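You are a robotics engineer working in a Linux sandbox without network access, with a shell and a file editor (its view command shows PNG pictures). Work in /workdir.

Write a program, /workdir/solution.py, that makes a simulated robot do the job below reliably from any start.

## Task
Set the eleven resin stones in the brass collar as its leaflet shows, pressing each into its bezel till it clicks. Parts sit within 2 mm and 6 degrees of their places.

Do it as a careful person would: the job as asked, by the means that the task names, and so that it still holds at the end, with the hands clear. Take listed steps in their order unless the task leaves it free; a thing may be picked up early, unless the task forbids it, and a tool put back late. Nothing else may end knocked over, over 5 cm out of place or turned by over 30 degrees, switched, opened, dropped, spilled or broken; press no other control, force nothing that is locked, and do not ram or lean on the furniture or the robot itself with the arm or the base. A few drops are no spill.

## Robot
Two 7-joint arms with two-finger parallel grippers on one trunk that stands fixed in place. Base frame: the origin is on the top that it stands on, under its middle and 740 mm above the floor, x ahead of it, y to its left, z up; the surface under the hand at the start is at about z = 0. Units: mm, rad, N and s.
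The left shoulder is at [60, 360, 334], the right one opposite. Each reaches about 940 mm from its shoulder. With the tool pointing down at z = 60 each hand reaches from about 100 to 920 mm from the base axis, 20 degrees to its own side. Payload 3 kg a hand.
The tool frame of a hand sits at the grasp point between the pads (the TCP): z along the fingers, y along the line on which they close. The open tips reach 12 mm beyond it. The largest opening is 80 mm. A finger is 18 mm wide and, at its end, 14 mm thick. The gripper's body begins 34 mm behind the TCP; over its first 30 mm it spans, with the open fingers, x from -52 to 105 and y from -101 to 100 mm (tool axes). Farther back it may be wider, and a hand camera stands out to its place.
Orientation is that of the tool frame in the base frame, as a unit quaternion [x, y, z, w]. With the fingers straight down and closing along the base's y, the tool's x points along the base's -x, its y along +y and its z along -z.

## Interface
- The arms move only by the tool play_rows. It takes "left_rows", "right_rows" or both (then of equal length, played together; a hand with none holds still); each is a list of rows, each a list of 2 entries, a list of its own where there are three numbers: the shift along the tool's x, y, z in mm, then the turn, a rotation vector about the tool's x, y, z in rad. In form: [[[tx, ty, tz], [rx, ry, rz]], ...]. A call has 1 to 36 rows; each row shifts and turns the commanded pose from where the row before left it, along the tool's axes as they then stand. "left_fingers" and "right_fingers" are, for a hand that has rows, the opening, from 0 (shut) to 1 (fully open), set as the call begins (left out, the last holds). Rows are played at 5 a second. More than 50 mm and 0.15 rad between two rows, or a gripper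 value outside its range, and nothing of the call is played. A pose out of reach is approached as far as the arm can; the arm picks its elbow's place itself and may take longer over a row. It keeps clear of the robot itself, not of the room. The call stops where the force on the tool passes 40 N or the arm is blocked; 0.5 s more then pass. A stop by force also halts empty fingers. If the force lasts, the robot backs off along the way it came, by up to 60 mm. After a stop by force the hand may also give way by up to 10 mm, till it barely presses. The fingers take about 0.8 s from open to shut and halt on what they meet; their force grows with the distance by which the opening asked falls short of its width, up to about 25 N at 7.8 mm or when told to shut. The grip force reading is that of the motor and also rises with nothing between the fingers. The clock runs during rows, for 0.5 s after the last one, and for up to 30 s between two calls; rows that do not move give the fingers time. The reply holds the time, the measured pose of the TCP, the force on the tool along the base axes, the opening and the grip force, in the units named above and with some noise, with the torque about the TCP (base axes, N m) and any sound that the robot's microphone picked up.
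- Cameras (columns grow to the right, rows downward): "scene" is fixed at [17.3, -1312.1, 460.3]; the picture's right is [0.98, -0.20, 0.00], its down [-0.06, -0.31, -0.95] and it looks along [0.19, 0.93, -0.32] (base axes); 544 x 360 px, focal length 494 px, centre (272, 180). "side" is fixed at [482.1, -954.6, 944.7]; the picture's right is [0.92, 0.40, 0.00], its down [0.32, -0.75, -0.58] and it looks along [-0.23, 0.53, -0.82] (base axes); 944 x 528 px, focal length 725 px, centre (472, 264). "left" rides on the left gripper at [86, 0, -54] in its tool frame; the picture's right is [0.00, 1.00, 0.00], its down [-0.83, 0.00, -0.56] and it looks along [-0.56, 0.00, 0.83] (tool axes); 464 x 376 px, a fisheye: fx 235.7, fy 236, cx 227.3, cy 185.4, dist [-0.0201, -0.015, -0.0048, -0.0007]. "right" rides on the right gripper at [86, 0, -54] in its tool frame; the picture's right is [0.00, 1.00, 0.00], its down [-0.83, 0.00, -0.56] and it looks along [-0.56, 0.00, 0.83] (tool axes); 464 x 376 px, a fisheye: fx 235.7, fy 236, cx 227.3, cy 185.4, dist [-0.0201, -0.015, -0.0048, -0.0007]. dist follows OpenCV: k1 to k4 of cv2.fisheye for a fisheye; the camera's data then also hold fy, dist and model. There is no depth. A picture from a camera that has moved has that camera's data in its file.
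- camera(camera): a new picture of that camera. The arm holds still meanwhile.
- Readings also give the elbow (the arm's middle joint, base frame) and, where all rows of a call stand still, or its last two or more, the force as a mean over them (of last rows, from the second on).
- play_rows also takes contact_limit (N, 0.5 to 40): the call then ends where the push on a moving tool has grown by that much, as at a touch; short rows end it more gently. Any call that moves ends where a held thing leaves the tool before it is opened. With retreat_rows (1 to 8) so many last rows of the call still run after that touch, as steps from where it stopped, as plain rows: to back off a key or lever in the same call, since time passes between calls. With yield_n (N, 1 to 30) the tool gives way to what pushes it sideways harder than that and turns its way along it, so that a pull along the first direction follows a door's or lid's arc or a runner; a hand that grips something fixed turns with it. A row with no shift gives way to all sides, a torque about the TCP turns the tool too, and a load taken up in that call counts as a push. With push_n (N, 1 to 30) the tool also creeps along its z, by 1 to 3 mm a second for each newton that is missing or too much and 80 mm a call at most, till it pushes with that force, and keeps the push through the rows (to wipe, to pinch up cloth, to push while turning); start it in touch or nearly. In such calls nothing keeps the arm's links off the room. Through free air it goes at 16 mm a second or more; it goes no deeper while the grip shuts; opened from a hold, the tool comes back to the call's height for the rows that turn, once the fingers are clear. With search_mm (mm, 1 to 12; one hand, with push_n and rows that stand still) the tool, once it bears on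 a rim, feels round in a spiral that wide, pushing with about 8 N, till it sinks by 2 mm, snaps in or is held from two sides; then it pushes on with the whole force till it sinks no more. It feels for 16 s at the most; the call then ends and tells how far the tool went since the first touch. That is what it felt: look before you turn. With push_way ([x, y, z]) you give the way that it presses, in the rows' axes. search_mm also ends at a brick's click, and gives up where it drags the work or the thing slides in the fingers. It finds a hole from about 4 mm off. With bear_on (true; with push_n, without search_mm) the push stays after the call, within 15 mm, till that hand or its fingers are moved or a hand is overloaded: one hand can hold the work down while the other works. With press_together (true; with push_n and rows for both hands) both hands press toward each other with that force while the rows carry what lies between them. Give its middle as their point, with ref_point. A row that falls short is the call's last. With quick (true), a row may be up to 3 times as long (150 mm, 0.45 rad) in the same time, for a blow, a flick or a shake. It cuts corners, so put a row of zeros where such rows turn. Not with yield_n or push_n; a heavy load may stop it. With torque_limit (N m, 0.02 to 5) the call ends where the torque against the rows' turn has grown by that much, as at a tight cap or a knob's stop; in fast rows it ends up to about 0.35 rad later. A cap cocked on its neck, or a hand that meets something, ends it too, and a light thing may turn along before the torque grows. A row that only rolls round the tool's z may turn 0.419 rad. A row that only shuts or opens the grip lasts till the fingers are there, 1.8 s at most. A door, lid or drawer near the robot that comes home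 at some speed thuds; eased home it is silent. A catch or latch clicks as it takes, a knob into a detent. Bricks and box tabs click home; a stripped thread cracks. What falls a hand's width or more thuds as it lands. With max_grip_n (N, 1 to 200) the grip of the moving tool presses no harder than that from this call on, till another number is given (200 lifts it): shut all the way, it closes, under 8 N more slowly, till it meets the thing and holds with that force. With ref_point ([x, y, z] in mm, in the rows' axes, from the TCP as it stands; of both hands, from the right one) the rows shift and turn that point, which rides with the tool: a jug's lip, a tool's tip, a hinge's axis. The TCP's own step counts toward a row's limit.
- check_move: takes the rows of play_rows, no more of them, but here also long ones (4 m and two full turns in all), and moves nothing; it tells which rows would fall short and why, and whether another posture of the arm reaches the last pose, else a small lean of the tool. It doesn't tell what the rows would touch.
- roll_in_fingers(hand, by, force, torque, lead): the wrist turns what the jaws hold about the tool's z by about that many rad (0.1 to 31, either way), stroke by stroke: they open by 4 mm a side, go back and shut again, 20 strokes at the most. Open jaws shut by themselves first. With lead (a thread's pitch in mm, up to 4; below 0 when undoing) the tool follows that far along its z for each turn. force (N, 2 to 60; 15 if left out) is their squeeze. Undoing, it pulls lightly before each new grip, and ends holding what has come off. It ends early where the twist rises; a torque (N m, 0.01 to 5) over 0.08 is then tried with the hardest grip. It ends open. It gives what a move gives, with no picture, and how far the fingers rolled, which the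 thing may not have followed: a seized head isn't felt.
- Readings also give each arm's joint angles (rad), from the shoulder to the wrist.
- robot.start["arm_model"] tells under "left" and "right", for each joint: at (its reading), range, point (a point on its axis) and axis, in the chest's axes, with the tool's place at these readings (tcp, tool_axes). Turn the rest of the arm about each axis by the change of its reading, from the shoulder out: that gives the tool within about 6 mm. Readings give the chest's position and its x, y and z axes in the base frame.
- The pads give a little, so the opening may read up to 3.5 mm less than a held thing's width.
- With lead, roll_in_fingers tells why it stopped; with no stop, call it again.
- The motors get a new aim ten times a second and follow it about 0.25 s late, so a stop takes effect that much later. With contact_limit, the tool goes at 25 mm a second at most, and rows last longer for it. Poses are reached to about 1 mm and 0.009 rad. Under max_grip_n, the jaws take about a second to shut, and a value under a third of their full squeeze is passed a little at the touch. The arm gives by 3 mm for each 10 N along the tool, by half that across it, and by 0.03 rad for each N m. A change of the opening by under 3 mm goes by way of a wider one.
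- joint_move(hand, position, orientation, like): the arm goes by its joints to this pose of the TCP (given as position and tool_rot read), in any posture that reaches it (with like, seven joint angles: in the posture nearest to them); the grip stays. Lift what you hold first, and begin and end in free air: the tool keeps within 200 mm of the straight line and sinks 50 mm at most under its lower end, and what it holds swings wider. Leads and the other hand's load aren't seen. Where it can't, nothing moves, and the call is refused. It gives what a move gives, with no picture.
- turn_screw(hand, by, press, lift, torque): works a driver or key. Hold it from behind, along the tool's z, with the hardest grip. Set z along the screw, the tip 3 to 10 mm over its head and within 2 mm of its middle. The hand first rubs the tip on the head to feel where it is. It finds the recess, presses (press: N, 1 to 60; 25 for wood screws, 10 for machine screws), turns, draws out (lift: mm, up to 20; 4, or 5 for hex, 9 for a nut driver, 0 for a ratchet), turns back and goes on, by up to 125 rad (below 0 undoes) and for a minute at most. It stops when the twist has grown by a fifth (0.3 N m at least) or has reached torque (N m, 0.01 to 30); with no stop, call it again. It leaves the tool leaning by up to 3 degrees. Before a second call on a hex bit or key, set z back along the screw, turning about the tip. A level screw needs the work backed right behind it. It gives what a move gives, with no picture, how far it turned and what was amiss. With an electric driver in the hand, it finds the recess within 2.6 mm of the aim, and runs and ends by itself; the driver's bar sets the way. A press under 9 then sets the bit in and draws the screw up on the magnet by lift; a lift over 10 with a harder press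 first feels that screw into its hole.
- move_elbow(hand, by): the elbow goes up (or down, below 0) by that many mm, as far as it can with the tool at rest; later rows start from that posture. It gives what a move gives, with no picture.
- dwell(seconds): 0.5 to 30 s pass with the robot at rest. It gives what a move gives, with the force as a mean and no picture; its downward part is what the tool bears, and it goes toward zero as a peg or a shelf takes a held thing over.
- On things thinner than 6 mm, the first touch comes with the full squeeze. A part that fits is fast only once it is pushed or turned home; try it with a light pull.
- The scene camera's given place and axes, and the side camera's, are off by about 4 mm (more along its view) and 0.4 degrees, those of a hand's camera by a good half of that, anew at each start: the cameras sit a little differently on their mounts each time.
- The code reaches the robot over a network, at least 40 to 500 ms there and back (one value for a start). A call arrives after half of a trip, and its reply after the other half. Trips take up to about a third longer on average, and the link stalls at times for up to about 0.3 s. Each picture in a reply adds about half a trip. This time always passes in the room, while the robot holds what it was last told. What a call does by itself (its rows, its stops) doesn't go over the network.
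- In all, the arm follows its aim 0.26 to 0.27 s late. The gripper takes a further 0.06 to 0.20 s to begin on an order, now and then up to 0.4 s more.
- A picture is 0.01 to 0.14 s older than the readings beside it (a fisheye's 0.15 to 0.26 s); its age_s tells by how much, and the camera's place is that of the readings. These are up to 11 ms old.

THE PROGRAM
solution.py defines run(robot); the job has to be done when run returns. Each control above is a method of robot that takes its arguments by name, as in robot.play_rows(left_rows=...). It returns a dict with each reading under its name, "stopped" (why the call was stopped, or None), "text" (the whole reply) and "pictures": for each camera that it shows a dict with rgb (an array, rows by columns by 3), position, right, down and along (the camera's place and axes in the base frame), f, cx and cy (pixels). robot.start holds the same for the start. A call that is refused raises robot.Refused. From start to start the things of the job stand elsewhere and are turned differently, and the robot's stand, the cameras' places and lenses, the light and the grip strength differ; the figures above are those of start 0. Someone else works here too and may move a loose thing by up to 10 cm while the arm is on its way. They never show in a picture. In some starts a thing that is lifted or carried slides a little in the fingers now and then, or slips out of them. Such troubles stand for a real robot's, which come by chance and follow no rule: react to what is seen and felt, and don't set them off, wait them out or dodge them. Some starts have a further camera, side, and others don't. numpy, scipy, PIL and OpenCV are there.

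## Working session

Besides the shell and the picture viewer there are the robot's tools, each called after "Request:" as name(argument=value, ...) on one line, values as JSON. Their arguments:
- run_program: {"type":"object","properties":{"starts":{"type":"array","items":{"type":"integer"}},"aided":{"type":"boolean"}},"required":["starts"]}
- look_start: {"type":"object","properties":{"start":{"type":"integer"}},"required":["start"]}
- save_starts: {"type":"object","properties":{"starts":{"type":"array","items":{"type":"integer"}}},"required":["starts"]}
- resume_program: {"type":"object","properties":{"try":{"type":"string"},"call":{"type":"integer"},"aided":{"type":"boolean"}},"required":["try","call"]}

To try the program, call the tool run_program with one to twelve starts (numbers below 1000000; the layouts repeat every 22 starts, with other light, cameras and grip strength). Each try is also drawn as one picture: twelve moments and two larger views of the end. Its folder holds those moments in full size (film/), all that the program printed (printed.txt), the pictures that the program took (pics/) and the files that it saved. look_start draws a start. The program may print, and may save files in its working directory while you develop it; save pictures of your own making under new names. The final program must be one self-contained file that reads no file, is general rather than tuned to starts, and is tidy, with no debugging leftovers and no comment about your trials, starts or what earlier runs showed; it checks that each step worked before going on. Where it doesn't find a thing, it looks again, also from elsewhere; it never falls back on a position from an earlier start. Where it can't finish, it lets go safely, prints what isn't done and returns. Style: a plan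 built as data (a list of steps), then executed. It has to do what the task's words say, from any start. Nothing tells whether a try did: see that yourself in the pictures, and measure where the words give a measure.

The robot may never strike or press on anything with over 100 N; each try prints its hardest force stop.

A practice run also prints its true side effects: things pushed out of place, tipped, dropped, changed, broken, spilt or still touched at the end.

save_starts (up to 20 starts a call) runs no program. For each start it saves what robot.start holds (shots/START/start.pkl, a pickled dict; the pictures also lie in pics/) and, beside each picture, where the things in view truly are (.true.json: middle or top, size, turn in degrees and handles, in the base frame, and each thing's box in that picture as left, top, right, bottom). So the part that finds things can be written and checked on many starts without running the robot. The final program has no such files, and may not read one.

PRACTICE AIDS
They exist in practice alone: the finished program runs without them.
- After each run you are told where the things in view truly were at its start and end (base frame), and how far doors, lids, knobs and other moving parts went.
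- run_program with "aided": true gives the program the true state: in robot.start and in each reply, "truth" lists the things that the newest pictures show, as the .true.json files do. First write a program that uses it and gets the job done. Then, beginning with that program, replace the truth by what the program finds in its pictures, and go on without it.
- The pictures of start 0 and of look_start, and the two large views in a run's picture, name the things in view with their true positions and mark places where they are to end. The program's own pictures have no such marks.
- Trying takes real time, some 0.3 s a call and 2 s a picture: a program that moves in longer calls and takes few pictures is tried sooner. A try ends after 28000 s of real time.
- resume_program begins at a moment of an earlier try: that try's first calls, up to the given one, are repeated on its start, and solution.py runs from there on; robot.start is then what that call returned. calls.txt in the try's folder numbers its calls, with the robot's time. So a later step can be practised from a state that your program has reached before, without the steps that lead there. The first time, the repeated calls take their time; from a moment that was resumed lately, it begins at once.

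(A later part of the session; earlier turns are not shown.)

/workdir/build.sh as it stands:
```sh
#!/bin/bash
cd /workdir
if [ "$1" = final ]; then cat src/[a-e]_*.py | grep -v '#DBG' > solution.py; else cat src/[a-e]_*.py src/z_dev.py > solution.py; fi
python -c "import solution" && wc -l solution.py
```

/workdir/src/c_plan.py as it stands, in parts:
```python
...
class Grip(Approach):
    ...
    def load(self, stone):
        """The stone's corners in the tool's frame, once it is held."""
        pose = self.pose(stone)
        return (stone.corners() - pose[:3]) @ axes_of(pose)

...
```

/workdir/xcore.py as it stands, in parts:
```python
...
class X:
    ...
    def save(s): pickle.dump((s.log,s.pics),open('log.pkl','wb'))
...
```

```bash
cd /workdir; P=$(pgrep -f "python.* t11.py [01]$" | head -1); [ -n "$P" ] && kill $(ps -o ppid= -p $P) $P; ./build.sh final; awk 'length>110{print FNR": "length}' solution.py; grep -n "dbg\|DBG\|truth\|open(" solution.py; python -m pyflakes solution.py 2>/dev/null; cp solution.py final_v4.py; rm -rf src_v5; cp -r src src_v5; diff final_v3.py final_v4.py
```

```text
1716 solution.py
589c589
<             if -280 < x < LEAFLET_FOOT + 15 and abs(y) < BENCH_HALF_WIDTH + 5:
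---
>             if -280 < x < LEAFLET_FOOT + 50 and abs(y) < BENCH_HALF_WIDTH + 5:
661c661,664
<     """A height map, in the collar's frame, of all that the hand has to keep clear of."""
---
>     """A height map, in the collar's frame, of all that the hand has to keep clear of.
> 
>     The leaflet is taken to span the bench; a stone shows that there is room from it to the bench's side.
>     """
664,665c667,668
<     def __init__(self, collar, stones):
<         self.collar, self.stones = collar, stones
---
>     def __init__(self, collar, stones, without=None):
>         self.collar, self.stones = collar, [stone for stone in stones if stone is not without]
675c678,682
<         heights = np.maximum(heights, np.minimum((x - LEAFLET_FOOT) * LEAFLET_SLOPE, LEAFLET_TOP))
---
>         leaflet_foot = np.full(y.shape, LEAFLET_FOOT)
>         for stone_x, stone_y, _ in (collar.to_own(stone.foot) for stone in stones):
>             outside = (y * np.sign(stone_y) > abs(stone_y) - 25) & (np.abs(y) < BENCH_HALF_WIDTH + 40)
>             leaflet_foot = np.maximum(leaflet_foot, (stone_x + 12) * outside)
>         heights = np.maximum(heights, np.minimum((x - leaflet_foot) * LEAFLET_SLOPE, LEAFLET_TOP))
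677c684
<         for stone in stones:
---
>         for stone in self.stones:
707a715,718
>         def leads_out(gate):
>             free = self.admitted(line(pose, gate, 8), opening, 0, load, least_leeway=least)
>             return free[free.argmax():].all()
> 
712,713c723
<         return [pose] + [gate for gate in (*gates, righted)
<                          if self.admits(line(pose, gate, 8)[1:], opening, 0, load, least_leeway=least)]
---
>         return [pose, *filter(leads_out, [*gates, righted])]
1046,1049c1056,1062
<         position, orientation = pose[:3].tolist(), Rotation.from_matrix(axes_of(pose)).as_quat().tolist()
<         self.note(self.robot.joint_move(hand="right", position=position, orientation=orientation, like=like))
<         if length(self.pose[:3] - pose[:3]) > 10:
<             raise Setback("the arm did not get to its usual posture")
---
>         """Change to the posture nearest to those joint angles; returns whether the arm got there."""
>         position, turn = pose[:3].tolist(), Rotation.from_matrix(axes_of(pose)).as_quat().tolist()
>         try:
>             self.note(self.robot.joint_move(hand="right", position=position, orientation=turn, like=like))
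>         except self.robot.Refused:
>             return False
>         return length(self.pose[:3] - pose[:3]) < 10
1153d1165
<         stones = [stone for stone in self.loose if stone is not without]
1155c1167
<         return Terrain(self.board, stones + [self.collar.seated(bezel) for bezel in bezels])
---
>         return Terrain(self.board, self.loose + [self.collar.seated(bezel) for bezel in bezels], without)
1275,1276c1287
<                 arm.go_by_joints(HOME, UPRIGHT_ARM)
<                 return True
---
>                 return arm.go_by_joints(HOME, UPRIGHT_ARM)
1535c1546,1547
<         self.arm.go_by_joints(HOME, UPRIGHT_ARM)
---
>         if not self.arm.go_by_joints(HOME, UPRIGHT_ARM):
>             raise Setback("the arm did not get to its usual posture")
```

Request:
run_program(starts=[446,447,448,449,450,451,452,453,454,455,456,457])

```text
start 446: the program ran to its end; ended at 769 s after 496 calls; force stops 0; side effects: none; picture: runs/063_start446/film.png
truly, at the start (base frame, mm): oval teal stone middle [362.0, -638.0, 6.0], turned -40.0 degrees; square orange stone middle [147.0, -230.0, 6.0], turned -84.0 degrees; square orange stone middle [309.0, -591.0, 6.0], turned -143.0 degrees; oval purple stone middle [333.0, -541.0, 6.0], turned -53.0 degrees; oval purple stone middle [248.0, -216.0, 6.0], turned -170.0 degrees; round red stone middle [205.0, -519.0, 6.0], turned -114.0 degrees; round red stone middle [402.0, -192.0, 6.0], turned -74.0 degrees; round blue stone middle [180.0, -349.0, 6.0], turned -100.0 degrees; round blue stone middle [179.0, -578.0, 6.0], turned -110.0 degrees; six-sided green stone middle [354.0, -236.0, 6.0], turned -63.0 degrees; six-sided green stone middle [289.0, -163.0, 6.0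], turned -51.0 degrees; brass collar middle [358.0, -390.0, 23.0], turned -90.0 degrees; collar leaflet middle [591.0, -424.0, 133.0], turned -92.0 degrees; blue thread spool middle [475.0, 90.0, 18.0], turned -90.0 degrees; loom leaflet middle [614.0, 205.0, 133.0], turned -90.0 degrees; comb bar middle [365.0, -50.0, 10.0], turned -90.0 degrees
truly, at the end (base frame, mm): oval teal stone middle [300.0, -392.0, 30.0], turned -89.0 degrees; square orange stone middle [310.0, -355.0, 29.0], turned -180.0 degrees; square orange stone middle [311.0, -428.0, 29.0], turned -179.0 degrees; oval purple stone middle [333.0, -457.0, 30.0], turned -89.0 degrees; oval purple stone middle [331.0, -326.0, 30.0], turned 92.0 degrees; round red stone middle [364.0, -473.0, 30.0], turned -122.0 degrees; round red stone middle [362.0, -309.0, 30.0], turned -111.0 degrees; round blue stone middle [269.0, -414.0, 30.0], turned 67.0 degrees; round blue stone middle [268.0, -371.0, 30.0], turned -50.0 degrees; six-sided green stone middle [291.0, -457.0, 29.0], turned 150.0 degrees; six-sided green stone middle [289.0, -327.0, 29.0], turned -149.0 degrees; brass collar middle [357.0, -391.0, 23.0], turned -89.0 degrees; collar leaflet middle [591.0, -424.0, 133.0], turned -92.0 degrees; loom leaflet middle [614.0, 205.0, 133.0], turned -90.0 degrees; comb bar middle [365.0, -50.0, 10.0], turned -90.0 degrees; white bead pot middle [475.0, 263.0, 16.0], turned -90.0 degrees
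lay out the purple stones: the fingers shut to 0 mm on the purple stone
All eleven stones are set.

start 447: the program ran to its end; ended at 971 s after 577 calls; force stops 0; side effects: none; picture: runs/063_start447/film.png
truly, at the start (base frame, mm): oval teal stone middle [415.0, -643.0, 6.0], turned -43.0 degrees; square orange stone middle [135.0, -258.0, 6.0], turned -39.0 degrees; square orange stone middle [173.0, -549.0, 6.0], turned -137.0 degrees; oval purple stone middle [362.0, -595.0, 6.0], turned -31.0 degrees; oval purple stone middle [200.0, -201.0, 6.0], turned -148.0 degrees; round red stone middle [253.0, -524.0, 6.0], turned -120.0 degrees; round red stone middle [241.0, -205.0, 6.0], turned -126.0 degrees; round blue stone middle [215.0, -257.0, 6.0], turned -80.0 degrees; round blue stone middle [214.0, -602.0, 6.0], turned -126.0 degrees; six-sided green stone middle [371.0, -210.0, 6.0], turned -92.0 degrees; six-sided green stone middle [423.0, -211.0, 6.0], turned -17.0 degrees; blue thread spool middle [475.0, 90.0, 18.0], turned -90.0 degrees; vial stopper middle [95.0, -814.0, 9.0], turned 90.0 degrees; orange bead vial middle [170.0, -785.0, 23.0], turned -90.0 degrees; comb bar middle [365.0, -50.0, 10.0], turned -90.0 degrees; warp roller middle [373.0, 10.0, 12.0], turned -90.0 degrees
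truly, at the end (base frame, mm): oval teal stone middle [301.0, -389.0, 30.0], turned -91.0 degrees; square orange stone middle [311.0, -352.0, 29.0], turned 180.0 degrees; square orange stone middle [311.0, -426.0, 29.0], turned 179.0 degrees; oval purple stone middle [332.0, -455.0, 30.0], turned 89.0 degrees; oval purple stone middle [333.0, -323.0, 30.0], turned 89.0 degrees; round red stone middle [362.0, -471.0, 30.0], turned -65.0 degrees; round red stone middle [364.0, -307.0, 30.0], turned -177.0 degrees; round blue stone middle [269.0, -367.0, 30.0], turned -73.0 degrees; round blue stone middle [268.0, -410.0, 30.0], turned -80.0 degrees; six-sided green stone middle [291.0, -324.0, 29.0], turned -150.0 degrees; six-sided green stone middle [289.0, -453.0, 29.0], turned 29.0 degrees; brass collar middle [358.0, -389.0, 23.0], turned -91.0 degrees; collar leaflet middle [599.0, -368.0, 133.0], turned -92.0 degrees; loom leaflet middle [614.0, 205.0, 133.0], turned -90.0 degrees; comb bar middle [365.0, -50.0, 10.0], turned -90.0 degrees; white bead pot middle [475.0, 263.0, 16.0], turned -90.0 degrees
lay out the green stones: the fingers shut to 0 mm on the green stone
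All eleven stones are set.

start 448: the program ran to its end; ended at 1345 s after 931 calls; force stops 0; side effects: none; picture: runs/063_start448/film.png
truly, at the start (base frame, mm): oval teal stone middle [277.0, -625.0, 6.0], turned -56.0 degrees; square orange stone middle [148.0, -276.0, 6.0], turned -76.0 degrees; square orange stone middle [310.0, -580.0, 6.0], turned -109.0 degrees; oval purple stone middle [278.0, -538.0, 6.0], turned -12.0 degrees; oval purple stone middle [364.0, -245.0, 6.0], turned -114.0 degrees; round red stone middle [214.0, -462.0, 6.0], turned -93.0 degrees; round red stone middle [321.0, -235.0, 6.0], turned -106.0 degrees; round blue stone middle [185.0, -333.0, 6.0], turned -86.0 degrees; round blue stone middle [186.0, -575.0, 6.0], turned -80.0 degrees; six-sided green stone middle [394.0, -180.0, 6.0], turned -42.0 degrees; six-sided green stone middle [180.0, -193.0, 6.0], turned -52.0 degrees; blue thread spool middle [475.0, 90.0, 18.0], turned -90.0 degrees; warp roller middle [373.0, 10.0, 12.0], turned -90.0 degrees; comb bar middle [365.0, -50.0, 10.0], turned -90.0 degrees; loom leaflet middle [614.0, 205.0, 133.0], turned -90.0 degrees; vial stopper middle [95.0, -814.0, 9.0], turned 90.0 degrees
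truly, at the end (base frame, mm): oval teal stone middle [301.0, -388.0, 30.0], turned -90.0 degrees; square orange stone middle [311.0, -352.0, 29.0], turned 180.0 degrees; square orange stone middle [311.0, -425.0, 29.0], turned -180.0 degrees; oval purple stone middle [333.0, -323.0, 30.0], turned 90.0 degrees; oval purple stone middle [332.0, -454.0, 30.0], turned -88.0 degrees; round red stone middle [362.0, -471.0, 30.0], turned -109.0 degrees; round red stone middle [364.0, -307.0, 30.0], turned -173.0 degrees; round blue stone middle [106.0, -379.0, 6.0], turned -104.0 degrees; round blue stone middle [269.0, -367.0, 30.0], turned -20.0 degrees; six-sided green stone middle [394.0, -180.0, 6.0], turned -42.0 degrees; six-sided green stone middle [281.0, -225.0, 6.0], turned -88.0 degrees; brass collar middle [357.0, -389.0, 23.0], turned -90.0 degrees; collar leaflet middle [589.0, -404.0, 133.0], turned -88.0 degrees; loom leaflet middle [614.0, 205.0, 133.0], turned -90.0 degrees; comb bar middle [365.0, -50.0, 10.0], turned -90.0 degrees; white bead pot middle [475.0, 263.0, 16.0], turned -90.0 degrees
lay out the blue stones: the blue stone is not where it was
look round: stones not in sight: blue
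set the middle teal stone: the teal stone slipped out of the fingers
look round: stones not in sight: blue
set the right blue stone: no blue stone is in sight
look round: stones not in sight: blue
set the right blue stone: no blue stone is in sight
look round: stones not in sight: blue
set the right blue stone: no blue stone is in sight
look round: stones not in sight: blue
set the right blue stone: no blue stone is in sight
look round: stones not in sight: blue
set the right blue stone: no blue stone is in sight
look round: stones not in sight: blue
set the right blue stone: no blue stone is in sight
look round: stones not in sight: blue
set the right blue stone: no blue stone is in sight
look round: stones not in sight: blue
Not done: set the right blue stone; set the left green stone; set the right green stone; check the collar

start 449: the program ran to its end; ended at 840 s after 556 calls; force stops 0; side effects: none; picture: runs/063_start449/film.png
truly, at the start (base frame, mm): oval teal stone middle [162.0, -613.0, 6.0], turned 15.0 degrees; square orange stone middle [180.0, -284.0, 6.0], turned -88.0 degrees; square orange stone middle [177.0, -541.0, 6.0], turned -145.0 degrees; oval purple stone middle [357.0, -580.0, 6.0], turned -66.0 degrees; oval purple stone middle [168.0, -203.0, 6.0], turned -114.0 degrees; round red stone middle [311.0, -558.0, 6.0], turned -58.0 degrees; round red stone middle [228.0, -137.0, 6.0], turned -112.0 degrees; round blue stone middle [216.0, -326.0, 6.0], turned -59.0 degrees; round blue stone middle [284.0, -645.0, 6.0], turned -112.0 degrees; six-sided green stone middle [369.0, -223.0, 6.0], turned -85.0 degrees; six-sided green stone middle [394.0, -178.0, 6.0], turned -66.0 degrees; vial stopper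 middle [95.0, -814.0, 9.0], turned 90.0 degrees; orange bead vial middle [170.0, -785.0, 23.0], turned -90.0 degrees; green bead vial middle [170.0, -845.0, 23.0], turned -90.0 degrees; vial stopper middle [95.0, -870.0, 9.0], turned 90.0 degrees; teal bead vial middle [230.0, -785.0, 23.0], turned -90.0 degrees
truly, at the end (base frame, mm): oval teal stone middle [301.0, -388.0, 30.0], turned 91.0 degrees; square orange stone middle [311.0, -352.0, 29.0], turned -90.0 degrees; square orange stone middle [311.0, -425.0, 29.0], turned 178.0 degrees; oval purple stone middle [332.0, -454.0, 30.0], turned -91.0 degrees; oval purple stone middle [334.0, -323.0, 30.0], turned -91.0 degrees; round red stone middle [363.0, -471.0, 30.0], turned -48.0 degrees; round red stone middle [364.0, -307.0, 30.0], turned 155.0 degrees; round blue stone middle [269.0, -366.0, 30.0], turned 140.0 degrees; round blue stone middle [269.0, -409.0, 30.0], turned -38.0 degrees; six-sided green stone middle [289.0, -453.0, 29.0], turned -91.0 degrees; six-sided green stone middle [291.0, -323.0, 29.0], turned -151.0 degrees; brass collar middle [358.0, -389.0, 23.0], turned -91.0 degrees; collar leaflet middle [590.0, -374.0, 133.0], turned -87.0 degrees; loom leaflet middle [614.0, 205.0, 133.0], turned -90.0 degrees; comb bar middle [365.0, -50.0, 10.0], turned -90.0 degrees; white bead pot middle [475.0, 263.0, 16.0], turned -90.0 degrees
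All eleven stones are set.

start 450: the program ran to its end; ended at 791 s after 501 calls; force stops 0; side effects: none; picture: runs/063_start450/film.png
truly, at the start (base frame, mm): oval teal stone middle [349.0, -643.0, 6.0], turned -56.0 degrees; square orange stone middle [225.0, -207.0, 6.0], turned -73.0 degrees; square orange stone middle [176.0, -531.0, 6.0], turned -138.0 degrees; oval purple stone middle [350.0, -527.0, 6.0], turned -41.0 degrees; oval purple stone middle [154.0, -223.0, 6.0], turned -141.0 degrees; round red stone middle [310.0, -550.0, 6.0], turned -93.0 degrees; round red stone middle [360.0, -185.0, 6.0], turned -91.0 degrees; round blue stone middle [344.0, -224.0, 6.0], turned -128.0 degrees; round blue stone middle [300.0, -612.0, 6.0], turned -124.0 degrees; six-sided green stone middle [422.0, -208.0, 6.0], turned -65.0 degrees; six-sided green stone middle [296.0, -146.0, 6.0], turned -34.0 degrees; blue thread spool middle [475.0, 90.0, 18.0], turned -90.0 degrees; warp roller middle [373.0, 10.0, 12.0], turned -90.0 degrees; comb bar middle [365.0, -50.0, 10.0], turned -90.0 degrees; red bead pot middle [475.0, 147.0, 16.0], turned -90.0 degrees; brass collar middle [358.0, -390.0, 23.0], turned -90.0 degrees
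truly, at the end (base frame, mm): oval teal stone middle [301.0, -389.0, 30.0], turned -90.0 degrees; square orange stone middle [312.0, -353.0, 29.0], turned -91.0 degrees; square orange stone middle [311.0, -426.0, 29.0], turned 179.0 degrees; oval purple stone middle [332.0, -455.0, 30.0], turned -90.0 degrees; oval purple stone middle [334.0, -324.0, 30.0], turned 89.0 degrees; round red stone middle [363.0, -472.0, 30.0], turned -84.0 degrees; round red stone middle [364.0, -308.0, 30.0], turned -130.0 degrees; round blue stone middle [269.0, -368.0, 30.0], turned -160.0 degrees; round blue stone middle [269.0, -410.0, 30.0], turned -84.0 degrees; six-sided green stone middle [290.0, -454.0, 29.0], turned -30.0 degrees; six-sided green stone middle [291.0, -324.0, 29.0], turned -151.0 degrees; brass collar middle [358.0, -390.0, 23.0], turned -91.0 degrees; collar leaflet middle [592.0, -439.0, 133.0], turned -89.0 degrees; loom leaflet middle [614.0, 205.0, 133.0], turned -90.0 degrees; comb bar middle [365.0, -50.0, 10.0], turned -90.0 degrees; white bead pot middle [475.0, 263.0, 16.0], turned -90.0 degrees
All eleven stones are set.

start 451: the program ran to its end; ended at 582 s after 427 calls; force stops 0; side effects: none; picture: runs/063_start451/film.png
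truly, at the start (base frame, mm): oval teal stone middle [336.0, -634.0, 6.0], turned -40.0 degrees; square orange stone middle [298.0, -160.0, 6.0], turned -37.0 degrees; square orange stone middle [308.0, -546.0, 6.0], turned -94.0 degrees; oval purple stone middle [265.0, -569.0, 6.0], turned -66.0 degrees; oval purple stone middle [288.0, -218.0, 6.0], turned -125.0 degrees; round red stone middle [209.0, -528.0, 6.0], turned -96.0 degrees; round red stone middle [411.0, -148.0, 6.0], turned -105.0 degrees; round blue stone middle [340.0, -209.0, 6.0], turned -65.0 degrees; round blue stone middle [136.0, -546.0, 6.0], turned -81.0 degrees; six-sided green stone middle [413.0, -192.0, 6.0], turned -71.0 degrees; six-sided green stone middle [160.0, -215.0, 6.0], turned -52.0 degrees; blue thread spool middle [475.0, 90.0, 18.0], turned -90.0 degrees; loom leaflet middle [614.0, 205.0, 133.0], turned -90.0 degrees; red bead pot middle [475.0, 147.0, 16.0], turned -90.0 degrees; warp roller middle [373.0, 10.0, 12.0], turned -90.0 degrees; comb bar middle [365.0, -50.0, 10.0], turned -90.0 degrees
truly, at the end (base frame, mm): oval teal stone middle [301.0, -389.0, 30.0], turned -90.0 degrees; square orange stone middle [311.0, -352.0, 29.0], turned -91.0 degrees; square orange stone middle [311.0, -426.0, 29.0], turned -89.0 degrees; oval purple stone middle [332.0, -455.0, 30.0], turned -91.0 degrees; oval purple stone middle [334.0, -324.0, 30.0], turned -91.0 degrees; round red stone middle [362.0, -472.0, 30.0], turned -105.0 degrees; round red stone middle [364.0, -308.0, 30.0], turned -85.0 degrees; round blue stone middle [269.0, -367.0, 30.0], turned -93.0 degrees; round blue stone middle [269.0, -410.0, 30.0], turned -21.0 degrees; six-sided green stone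 middle [291.0, -324.0, 29.0], turned -91.0 degrees; six-sided green stone middle [289.0, -454.0, 29.0], turned -90.0 degrees; brass collar middle [358.0, -390.0, 23.0], turned -91.0 degrees; collar leaflet middle [592.0, -382.0, 133.0], turned -89.0 degrees; loom leaflet middle [614.0, 205.0, 133.0], turned -90.0 degrees; comb bar middle [365.0, -50.0, 10.0], turned -90.0 degrees; white bead pot middle [475.0, 263.0, 16.0], turned -90.0 degrees
All eleven stones are set.

start 452: the program ran to its end; ended at 952 s after 586 calls; force stops 0; side effects: none; picture: runs/063_start452/film.png
truly, at the start (base frame, mm): oval teal stone middle [178.0, -612.0, 6.0], turned -9.0 degrees; square orange stone middle [177.0, -351.0, 6.0], turned -55.0 degrees; square orange stone middle [216.0, -497.0, 6.0], turned -163.0 degrees; oval purple stone middle [348.0, -559.0, 6.0], turned -60.0 degrees; oval purple stone middle [116.0, -207.0, 6.0], turned -154.0 degrees; round red stone middle [159.0, -537.0, 6.0], turned -73.0 degrees; round red stone middle [470.0, -174.0, 6.0], turned -110.0 degrees; round blue stone middle [319.0, -204.0, 6.0], turned -87.0 degrees; round blue stone middle [305.0, -657.0, 6.0], turned -100.0 degrees; six-sided green stone middle [363.0, -240.0, 6.0], turned -76.0 degrees; six-sided green stone middle [278.0, -172.0, 6.0], turned -18.0 degrees; loom leaflet middle [614.0, 205.0, 133.0], turned -90.0 degrees; blue thread spool middle [475.0, 90.0, 18.0], turned -90.0 degrees; red bead pot middle [475.0, 147.0, 16.0], turned -90.0 degrees; vial stopper middle [95.0, -814.0, 9.0], turned 90.0 degrees; orange bead vial middle [170.0, -785.0, 23.0], turned -90.0 degrees
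truly, at the end (base frame, mm): oval teal stone middle [300.0, -391.0, 30.0], turned 89.0 degrees; square orange stone middle [310.0, -354.0, 29.0], turned -88.0 degrees; square orange stone middle [311.0, -428.0, 29.0], turned -179.0 degrees; oval purple stone middle [333.0, -456.0, 30.0], turned -89.0 degrees; oval purple stone middle [331.0, -325.0, 30.0], turned -88.0 degrees; round red stone middle [364.0, -472.0, 30.0], turned -48.0 degrees; round red stone middle [362.0, -308.0, 30.0], turned -5.0 degrees; round blue stone middle [268.0, -370.0, 30.0], turned -116.0 degrees; round blue stone middle [269.0, -413.0, 30.0], turned -158.0 degrees; six-sided green stone middle [291.0, -456.0, 29.0], turned -149.0 degrees; six-sided green stone middle [289.0, -327.0, 29.0], turned -89.0 degrees; brass collar middle [357.0, -390.0, 23.0], turned -89.0 degrees; collar leaflet middle [604.0, -365.0, 133.0], turned -89.0 degrees; loom leaflet middle [614.0, 205.0, 133.0], turned -90.0 degrees; comb bar middle [365.0, -50.0, 10.0], turned -90.0 degrees; white bead pot middle [475.0, 263.0, 16.0], turned -90.0 degrees
All eleven stones are set.

start 453: the program ran to its end; ended at 746 s after 500 calls; force stops 0; side effects: none; picture: runs/063_start453/film.png
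truly, at the start (base frame, mm): oval teal stone middle [309.0, -614.0, 6.0], turned -46.0 degrees; square orange stone middle [286.0, -188.0, 6.0], turned -80.0 degrees; square orange stone middle [177.0, -517.0, 6.0], turned -124.0 degrees; oval purple stone middle [403.0, -579.0, 6.0], turned -73.0 degrees; oval purple stone middle [293.0, -115.0, 6.0], turned -149.0 degrees; round red stone middle [148.0, -433.0, 6.0], turned -95.0 degrees; round red stone middle [243.0, -165.0, 6.0], turned -69.0 degrees; round blue stone middle [322.0, -236.0, 6.0], turned -123.0 degrees; round blue stone middle [251.0, -623.0, 6.0], turned -103.0 degrees; six-sided green stone middle [373.0, -225.0, 6.0], turned -89.0 degrees; six-sided green stone middle [171.0, -227.0, 6.0], turned -19.0 degrees; brass collar middle [358.0, -390.0, 23.0], turned -90.0 degrees; collar leaflet middle [600.0, -352.0, 133.0], turned -93.0 degrees; blue thread spool middle [475.0, 90.0, 18.0], turned -90.0 degrees; comb bar middle [365.0, -50.0, 10.0], turned -90.0 degrees; warp roller middle [373.0, 10.0, 12.0], turned -90.0 degrees
truly, at the end (base frame, mm): oval teal stone middle [300.0, -392.0, 30.0], turned -89.0 degrees; square orange stone middle [310.0, -355.0, 29.0], turned -180.0 degrees; square orange stone middle [311.0, -428.0, 29.0], turned -179.0 degrees; oval purple stone middle [333.0, -457.0, 30.0], turned -88.0 degrees; oval purple stone middle [331.0, -325.0, 30.0], turned 91.0 degrees; round red stone middle [364.0, -472.0, 30.0], turned -91.0 degrees; round red stone middle [361.0, -309.0, 30.0], turned -129.0 degrees; round blue stone middle [268.0, -371.0, 30.0], turned 178.0 degrees; round blue stone middle [268.0, -414.0, 30.0], turned -52.0 degrees; six-sided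 green stone middle [288.0, -327.0, 29.0], turned -149.0 degrees; six-sided green stone middle [290.0, -457.0, 29.0], turned -29.0 degrees; brass collar middle [357.0, -391.0, 23.0], turned -89.0 degrees; collar leaflet middle [600.0, -352.0, 133.0], turned -93.0 degrees; loom leaflet middle [614.0, 205.0, 133.0], turned -90.0 degrees; comb bar middle [365.0, -50.0, 10.0], turned -90.0 degrees; white bead pot middle [475.0, 263.0, 16.0], turned -90.0 degrees
All eleven stones are set.

start 454: the program ran to its end; ended at 1007 s after 570 calls; force stops 0; side effects: none; picture: runs/063_start454/film.png
truly, at the start (base frame, mm): oval teal stone middle [313.0, -642.0, 6.0], turned -4.0 degrees; square orange stone middle [156.0, -206.0, 6.0], turned -92.0 degrees; square orange stone middle [283.0, -575.0, 6.0], turned -114.0 degrees; oval purple stone middle [352.0, -556.0, 6.0], turned -59.0 degrees; oval purple stone middle [215.0, -177.0, 6.0], turned -135.0 degrees; round red stone middle [221.0, -485.0, 6.0], turned -75.0 degrees; round red stone middle [429.0, -132.0, 6.0], turned -96.0 degrees; round blue stone middle [275.0, -201.0, 6.0], turned -99.0 degrees; round blue stone middle [248.0, -645.0, 6.0], turned -75.0 degrees; six-sided green stone middle [422.0, -194.0, 6.0], turned -101.0 degrees; six-sided green stone middle [178.0, -247.0, 6.0], turned -79.0 degrees; collar leaflet middle [603.0, -412.0, 133.0], turned -92.0 degrees; brass collar middle [358.0, -390.0, 23.0], turned -90.0 degrees; clasp tin middle [290.0, -785.0, 9.0], turned -90.0 degrees; blue thread spool middle [475.0, 90.0, 18.0], turned -90.0 degrees; comb bar middle [365.0, -50.0, 10.0], turned -90.0 degrees
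truly, at the end (base frame, mm): oval teal stone middle [301.0, -390.0, 30.0], turned 90.0 degrees; square orange stone middle [312.0, -354.0, 29.0], turned 180.0 degrees; square orange stone middle [311.0, -427.0, 29.0], turned 180.0 degrees; oval purple stone middle [332.0, -456.0, 30.0], turned -91.0 degrees; oval purple stone middle [334.0, -325.0, 30.0], turned -91.0 degrees; round red stone middle [363.0, -473.0, 30.0], turned -105.0 degrees; round red stone middle [364.0, -309.0, 30.0], turned 147.0 degrees; round blue stone middle [269.0, -369.0, 30.0], turned -124.0 degrees; round blue stone middle [269.0, -411.0, 30.0], turned 4.0 degrees; six-sided green stone middle [291.0, -325.0, 29.0], turned -151.0 degrees; six-sided green stone middle [290.0, -455.0, 29.0], turned 29.0 degrees; brass collar middle [358.0, -391.0, 23.0], turned -91.0 degrees; collar leaflet middle [603.0, -412.0, 133.0], turned -92.0 degrees; loom leaflet middle [614.0, 205.0, 133.0], turned -90.0 degrees; comb bar middle [365.0, -50.0, 10.0], turned -90.0 degrees; white bead pot middle [475.0, 263.0, 16.0], turned -90.0 degrees
set the left orange stone: stopped in row 8 (right hand): the held thing left the tool; the commanded pose is now the measured one
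All eleven stones are set.

start 455: the program ran to its end; ended at 852 s after 597 calls; force stops 0; side effects: none; picture: runs/063_start455/film.png
truly, at the start (base frame, mm): oval teal stone middle [162.0, -603.0, 6.0], turned -42.0 degrees; square orange stone middle [141.0, -225.0, 6.0], turned -45.0 degrees; square orange stone middle [301.0, -570.0, 6.0], turned -142.0 degrees; oval purple stone middle [363.0, -560.0, 6.0], turned -35.0 degrees; oval purple stone middle [197.0, -177.0, 6.0], turned -129.0 degrees; round red stone middle [221.0, -521.0, 6.0], turned -127.0 degrees; round red stone middle [257.0, -187.0, 6.0], turned -71.0 degrees; round blue stone middle [167.0, -337.0, 6.0], turned -88.0 degrees; round blue stone middle [270.0, -624.0, 6.0], turned -117.0 degrees; six-sided green stone middle [395.0, -252.0, 6.0], turned -90.0 degrees; six-sided green stone middle [352.0, -206.0, 6.0], turned -19.0 degrees; brass collar middle [358.0, -390.0, 23.0], turned -90.0 degrees; collar leaflet middle [583.0, -419.0, 133.0], turned -89.0 degrees; blue thread spool middle [475.0, 90.0, 18.0], turned -90.0 degrees; comb bar middle [365.0, -50.0, 10.0], turned -90.0 degrees; warp roller middle [373.0, 10.0, 12.0], turned -90.0 degrees
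truly, at the end (base frame, mm): oval teal stone middle [301.0, -388.0, 30.0], turned 90.0 degrees; square orange stone middle [311.0, -352.0, 29.0], turned -90.0 degrees; square orange stone middle [310.0, -425.0, 29.0], turned 179.0 degrees; oval purple stone middle [331.0, -454.0, 30.0], turned -90.0 degrees; oval purple stone middle [333.0, -323.0, 30.0], turned -90.0 degrees; round red stone middle [362.0, -471.0, 30.0], turned -160.0 degrees; round red stone middle [364.0, -307.0, 30.0], turned -115.0 degrees; round blue stone middle [268.0, -409.0, 30.0], turned -72.0 degrees; round blue stone middle [269.0, -366.0, 30.0], turned -56.0 degrees; six-sided green stone middle [289.0, -453.0, 29.0], turned -150.0 degrees; six-sided green stone middle [291.0, -323.0, 29.0], turned -91.0 degrees; brass collar middle [357.0, -389.0, 23.0], turned -91.0 degrees; collar leaflet middle [583.0, -419.0, 133.0], turned -89.0 degrees; loom leaflet middle [614.0, 205.0, 133.0], turned -90.0 degrees; comb bar middle [365.0, -50.0, 10.0], turned -90.0 degrees; white bead pot middle [475.0, 263.0, 16.0], turned -90.0 degrees
set the middle teal stone: the fingers shut to 0 mm on the teal stone
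All eleven stones are set.

start 456: the program ran to its end; ended at 854 s after 525 calls; force stops 0; side effects: none; picture: runs/063_start456/film.png
truly, at the start (base frame, mm): oval teal stone middle [322.0, -615.0, 6.0], turned -24.0 degrees; square orange stone middle [283.0, -253.0, 6.0], turned -75.0 degrees; square orange stone middle [274.0, -540.0, 6.0], turned -122.0 degrees; oval purple stone middle [395.0, -571.0, 6.0], turned -52.0 degrees; oval purple stone middle [256.0, -100.0, 6.0], turned -151.0 degrees; round red stone middle [164.0, -562.0, 6.0], turned -66.0 degrees; round red stone middle [373.0, -133.0, 6.0], turned -54.0 degrees; round blue stone middle [312.0, -171.0, 6.0], turned -72.0 degrees; round blue stone middle [115.0, -582.0, 6.0], turned -82.0 degrees; six-sided green stone middle [396.0, -197.0, 6.0], turned -66.0 degrees; six-sided green stone middle [162.0, -185.0, 6.0], turned -37.0 degrees; blue thread spool middle [475.0, 90.0, 18.0], turned -90.0 degrees; loom leaflet middle [614.0, 205.0, 133.0], turned -90.0 degrees; warp roller middle [373.0, 10.0, 12.0], turned -90.0 degrees; red bead pot middle [475.0, 147.0, 16.0], turned -90.0 degrees; comb bar middle [365.0, -50.0, 10.0], turned -90.0 degrees
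truly, at the end (base frame, mm): oval teal stone middle [301.0, -391.0, 30.0], turned 90.0 degrees; square orange stone middle [310.0, -354.0, 29.0], turned 0.0 degrees; square orange stone middle [311.0, -427.0, 29.0], turned 91.0 degrees; oval purple stone middle [334.0, -456.0, 30.0], turned -89.0 degrees; oval purple stone middle [332.0, -325.0, 30.0], turned 92.0 degrees; round red stone middle [364.0, -472.0, 30.0], turned -47.0 degrees; round red stone middle [362.0, -308.0, 30.0], turned -150.0 degrees; round blue stone middle [268.0, -370.0, 30.0], turned -107.0 degrees; round blue stone middle [269.0, -413.0, 30.0], turned -11.0 degrees; six-sided green stone middle [291.0, -456.0, 29.0], turned -89.0 degrees; six-sided green stone middle [289.0, -326.0, 29.0], turned -149.0 degrees; brass collar middle [357.0, -390.0, 23.0], turned -89.0 degrees; collar leaflet middle [605.0, -387.0, 133.0], turned -91.0 degrees; loom leaflet middle [614.0, 205.0, 133.0], turned -90.0 degrees; comb bar middle [365.0, -50.0, 10.0], turned -90.0 degrees; white bead pot middle [475.0, 263.0, 16.0], turned -90.0 degrees
set the right purple stone: the fingers shut to 0 mm on the purple stone
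All eleven stones are set.

start 457: the program ran to its end; ended at 821 s after 555 calls; force stops 0; side effects: none; picture: runs/063_start457/film.png
truly, at the start (base frame, mm): oval teal stone middle [353.0, -647.0, 6.0], turned 5.0 degrees; square orange stone middle [261.0, -245.0, 6.0], turned -66.0 degrees; square orange stone middle [281.0, -605.0, 6.0], turned -99.0 degrees; oval purple stone middle [264.0, -527.0, 6.0], turned -22.0 degrees; oval purple stone middle [205.0, -134.0, 6.0], turned -113.0 degrees; round red stone middle [196.0, -599.0, 6.0], turned -93.0 degrees; round red stone middle [265.0, -165.0, 6.0], turned -57.0 degrees; round blue stone middle [218.0, -279.0, 6.0], turned -116.0 degrees; round blue stone middle [146.0, -552.0, 6.0], turned -82.0 degrees; six-sided green stone middle [413.0, -186.0, 6.0], turned -96.0 degrees; six-sided green stone middle [309.0, -165.0, 6.0], turned -84.0 degrees; loom leaflet middle [614.0, 205.0, 133.0], turned -90.0 degrees; blue thread spool middle [475.0, 90.0, 18.0], turned -90.0 degrees; vial stopper middle [95.0, -814.0, 9.0], turned 90.0 degrees; orange bead vial middle [170.0, -785.0, 23.0], turned -90.0 degrees; green bead vial middle [170.0, -845.0, 23.0], turned -90.0 degrees
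truly, at the end (base frame, mm): oval teal stone middle [301.0, -389.0, 30.0], turned 89.0 degrees; square orange stone middle [312.0, -352.0, 29.0], turned 179.0 degrees; square orange stone middle [311.0, -426.0, 29.0], turned 179.0 degrees; oval purple stone middle [333.0, -455.0, 30.0], turned 90.0 degrees; oval purple stone middle [334.0, -323.0, 30.0], turned -91.0 degrees; round red stone middle [363.0, -471.0, 30.0], turned -45.0 degrees; round red stone middle [364.0, -307.0, 30.0], turned -115.0 degrees; round blue stone middle [269.0, -367.0, 30.0], turned -113.0 degrees; round blue stone middle [269.0, -410.0, 30.0], turned -28.0 degrees; six-sided green stone middle [290.0, -454.0, 29.0], turned -91.0 degrees; six-sided green stone middle [291.0, -324.0, 29.0], turned 149.0 degrees; brass collar middle [358.0, -389.0, 23.0], turned -90.0 degrees; collar leaflet middle [593.0, -365.0, 133.0], turned -87.0 degrees; loom leaflet middle [614.0, 205.0, 133.0], turned -90.0 degrees; comb bar middle [365.0, -50.0, 10.0], turned -90.0 degrees; white bead pot middle [475.0, 263.0, 16.0], turned -90.0 degrees
All eleven stones are set.
```

View /workdir/runs/063_start448/film.png

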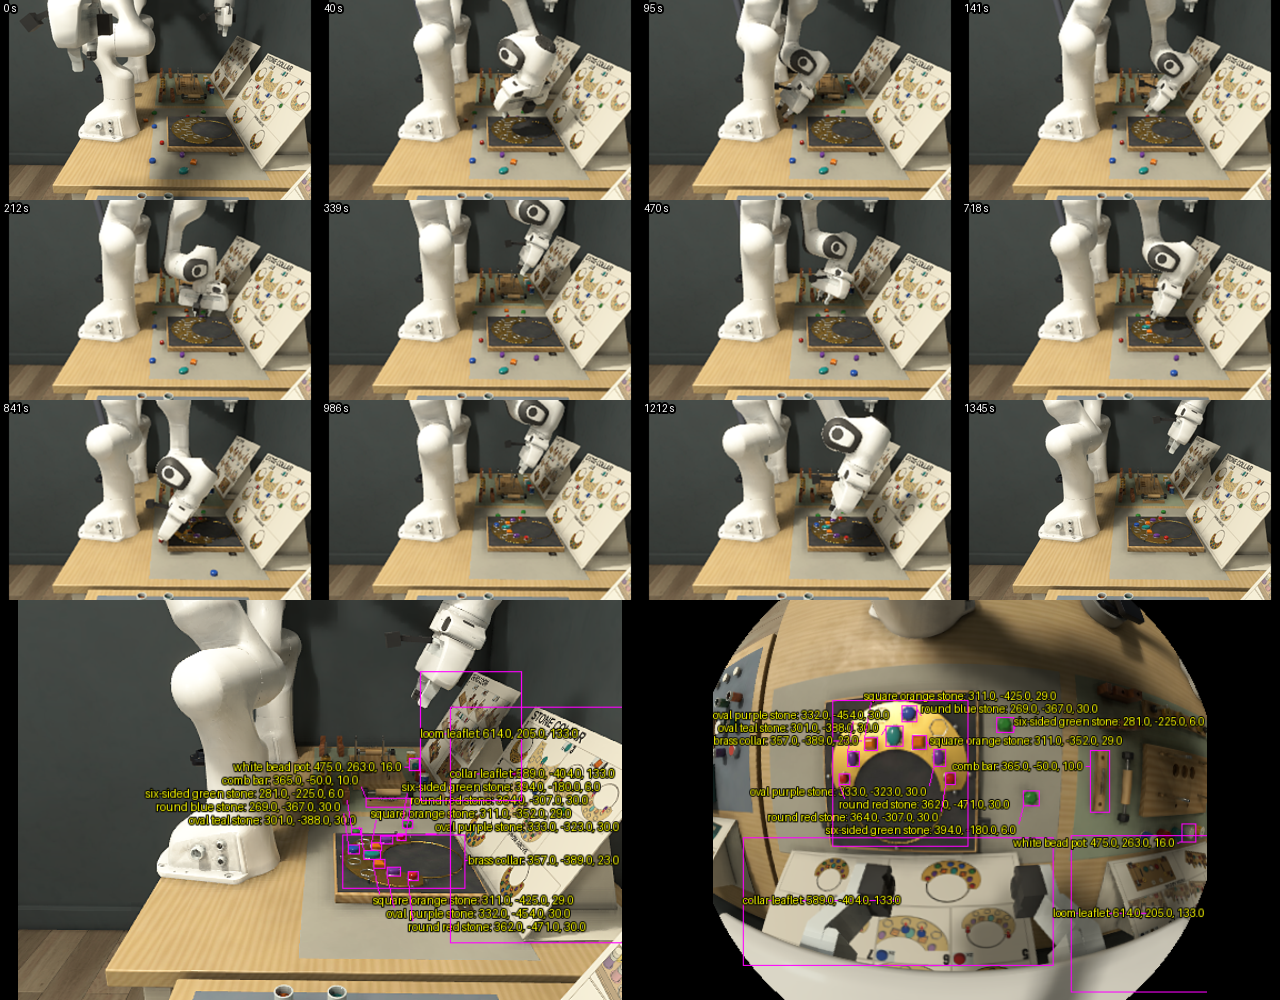

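```bash
cd /workdir; ls runs/063_start448/film; ls runs/063_start448/pics | grep png | head -60 | tr '\n' ' '; grep camera runs/063_start448/calls.txt | head -40 | tr '\n' ';'
```

```text
00_0s.png
01_40s.png
02_95s.png
03_141s.png
04_212s.png
05_339s.png
06_470s.png
07_718s.png
08_841s.png
09_986s.png
10_1212s.png
11_1345s.png
000_left.png 000_right.png 000_scene.png 000_side.png 007_right.png 021_right.png 026_right.png 031_right.png 035_right.png 040_right.png 045_right.png 050_right.png 055_right.png 060_right.png 065_right.png 082_right.png 087_right.png 097_right.png 106_right.png 111_right.png 117_right.png 135_right.png 146_right.png 155_right.png 160_right.png 170_right.png 179_right.png 183_right.png 189_right.png 201_right.png 206_right.png 212_right.png 216_right.png 221_right.png 225_right.png 229_right.png 233_right.png 238_right.png 242_right.png 246_right.png 250_right.png 255_right.png 259_right.png 263_right.png 268_right.png 277_right.png 286_right.png 290_right.png 300_right.png 308_right.png 313_right.png 317_right.png 331_right.png 335_right.png 339_right.png 343_right.png 348_right.png 352_right.png 356_right.png 360_right.png 6 9.8 s camera;17 29.5 s camera;21 34.7 s camera;25 39.7 s camera;29 44.9 s camera;33 50.4 s camera;37 54.2 s camera;41 59.3 s camera;45 64.4 s camera;49 71.5 s camera;53 85.5 s camera;66 111.1 s camera;70 117.0 s camera;78 132.2 s camera;86 147.8 s camera;90 153.4 s camera;95 172.9 s camera;110 201.9 s camera;120 222.6 s camera;128 236.3 s camera;132 240.6 s camera;141 253.2 s camera;149 266.9 s camera;153 272.9 s camera;158 292.8 s camera;169 314.7 s camera;173 321.5 s camera;179 330.2 s camera;183 335.1 s camera;187 340.0 s camera;191 344.9 s camera;195 349.4 s camera;199 354.1 s camera;203 359.2 s camera;207 364.4 s camera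;211 371.4 s camera;215 376.0 s camera;219 380.9 s camera;223 386.3 s camera;227 391.1 s camera;
```

```bash
cd /workdir; d=runs/063_start448; sed -n 150,182p $d/calls.txt | tr '\n' ';'; echo; python - <<'E'
from PIL import Image, ImageDraw
import glob,json
d='runs/063_start448/pics/'
fs=sorted(glob.glob(d+'*_right.png'))[1:]
sel=list(range(21,29))
W=Image.new('RGB',(4*464,2*376))
for k,i in enumerate(sel):
    im=Image.open(fs[i]).convert('RGB'); j=json.load(open(fs[i][:-3]+'json'))
    ImageDraw.Draw(im).text((5,5),f"{i} {fs[i][-13:]} {[round(x) for x in j['position']]}",fill='yellow')
    W.paste(im,(k%4*464,k//4*376))
W.resize((1392,564)).save('v/m448.png')
E
```

```text
150 268.7 s check_move;151 271.4 s play_rows;152 272.5 s play_rows;153 272.9 s camera;154 288.1 s play_rows;155 288.6 s check_move;156 291.5 s play_rows;157 292.5 s play_rows;158 292.8 s camera;159 295.5 s play_rows;160 298.6 s play_rows;161 302.3 s play_rows;162 303.9 s play_rows;163 306.2 s play_rows;164 308.4 s play_rows;165 310.2 s play_rows;166 310.7 s check_move;167 313.4 s play_rows;168 314.4 s play_rows;169 314.7 s camera;170 316.9 s check_move;171 320.0 s play_rows;172 321.1 s play_rows;173 321.5 s camera;174 323.8 s play_rows;175 325.0 s play_rows;176 325.4 s check_move;177 328.8 s play_rows;178 329.9 s play_rows;179 330.2 s camera;180 331.3 s check_move;181 333.7 s play_rows;182 334.8 s play_rows;
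```

View /workdir/v/m448.png

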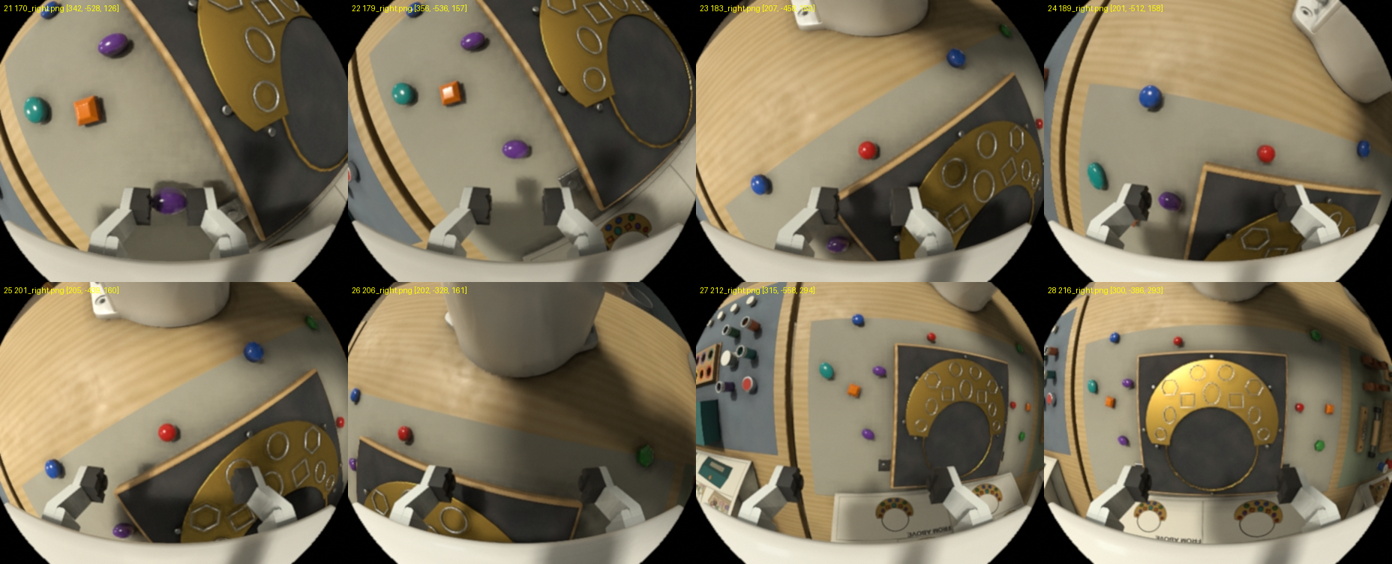

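```bash
cd /workdir; cat off.py | head -40
```

```text
"""offline access to a final run's pictures"""
import json,glob,sys,os
for f in 'a_parts b_vision c_plan'.split(): exec(open(f'/workdir/src/{f}.py').read())
np.set_printoptions(suppress=True,precision=1,linewidth=200)
_C=np.array([[0,1,0],[-0.83,0,-0.56],[-0.56,0,0.83]]).T
def names(run): return [os.path.basename(p)[:3] for p in sorted(glob.glob(f'/workdir/runs/{run}/pics/*_right.png'))]
def load(run,k,mount=np.zeros(6),gap=30):
    d=f'/workdir/runs/{run}/pics/{k}_right'; j=json.load(open(d+'.json')); j['rgb']=cv2.imread(d+'.png')[...,::-1]
    A=np.array([j[x] for x in ('right','down','along')]).T; R=Rotation.from_matrix(A@np.linalg.inv(_C))
    s=Shot(j,pose_of(np.array(j['position'])-R.apply(LENS),R.as_quat()),gap,mount); s.pose=pose_of(np.array(j['position'])-R.apply(LENS),R.as_quat()); return s
def calib(run):
    N=names(run); s=load(run,N[1],gap=80); c,_,_=fit_collar([s],spot_collar(s),(4,3,2))
    c,m,a=fit_collar([load(run,k,gap=80) for k in N[2:7]],c,(7,5,3,2),np.zeros(6)); return c,m
def zoom(s,stones,z=8,half=32):
    p=s.project(stones[0].crown()).mean(axis=0).astype(int); im=np.ascontiguousarray(s.data['rgb'][p[1]-half:p[1]+half,p[0]-half:p[0]+half,::-1]); im=cv2.resize(im,None,fx=z,fy=z,interpolation=cv2.INTER_CUBIC)
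    for st,col in zip(stones,[(0,255,0),(0,0,255),(255,255,0)]):
        h=cv2.convexHull(((s.project(st.crown())-p+half+.5)*z).astype(np.int32)); cv2.polylines(im,[h],True,col,1)
    return im
```

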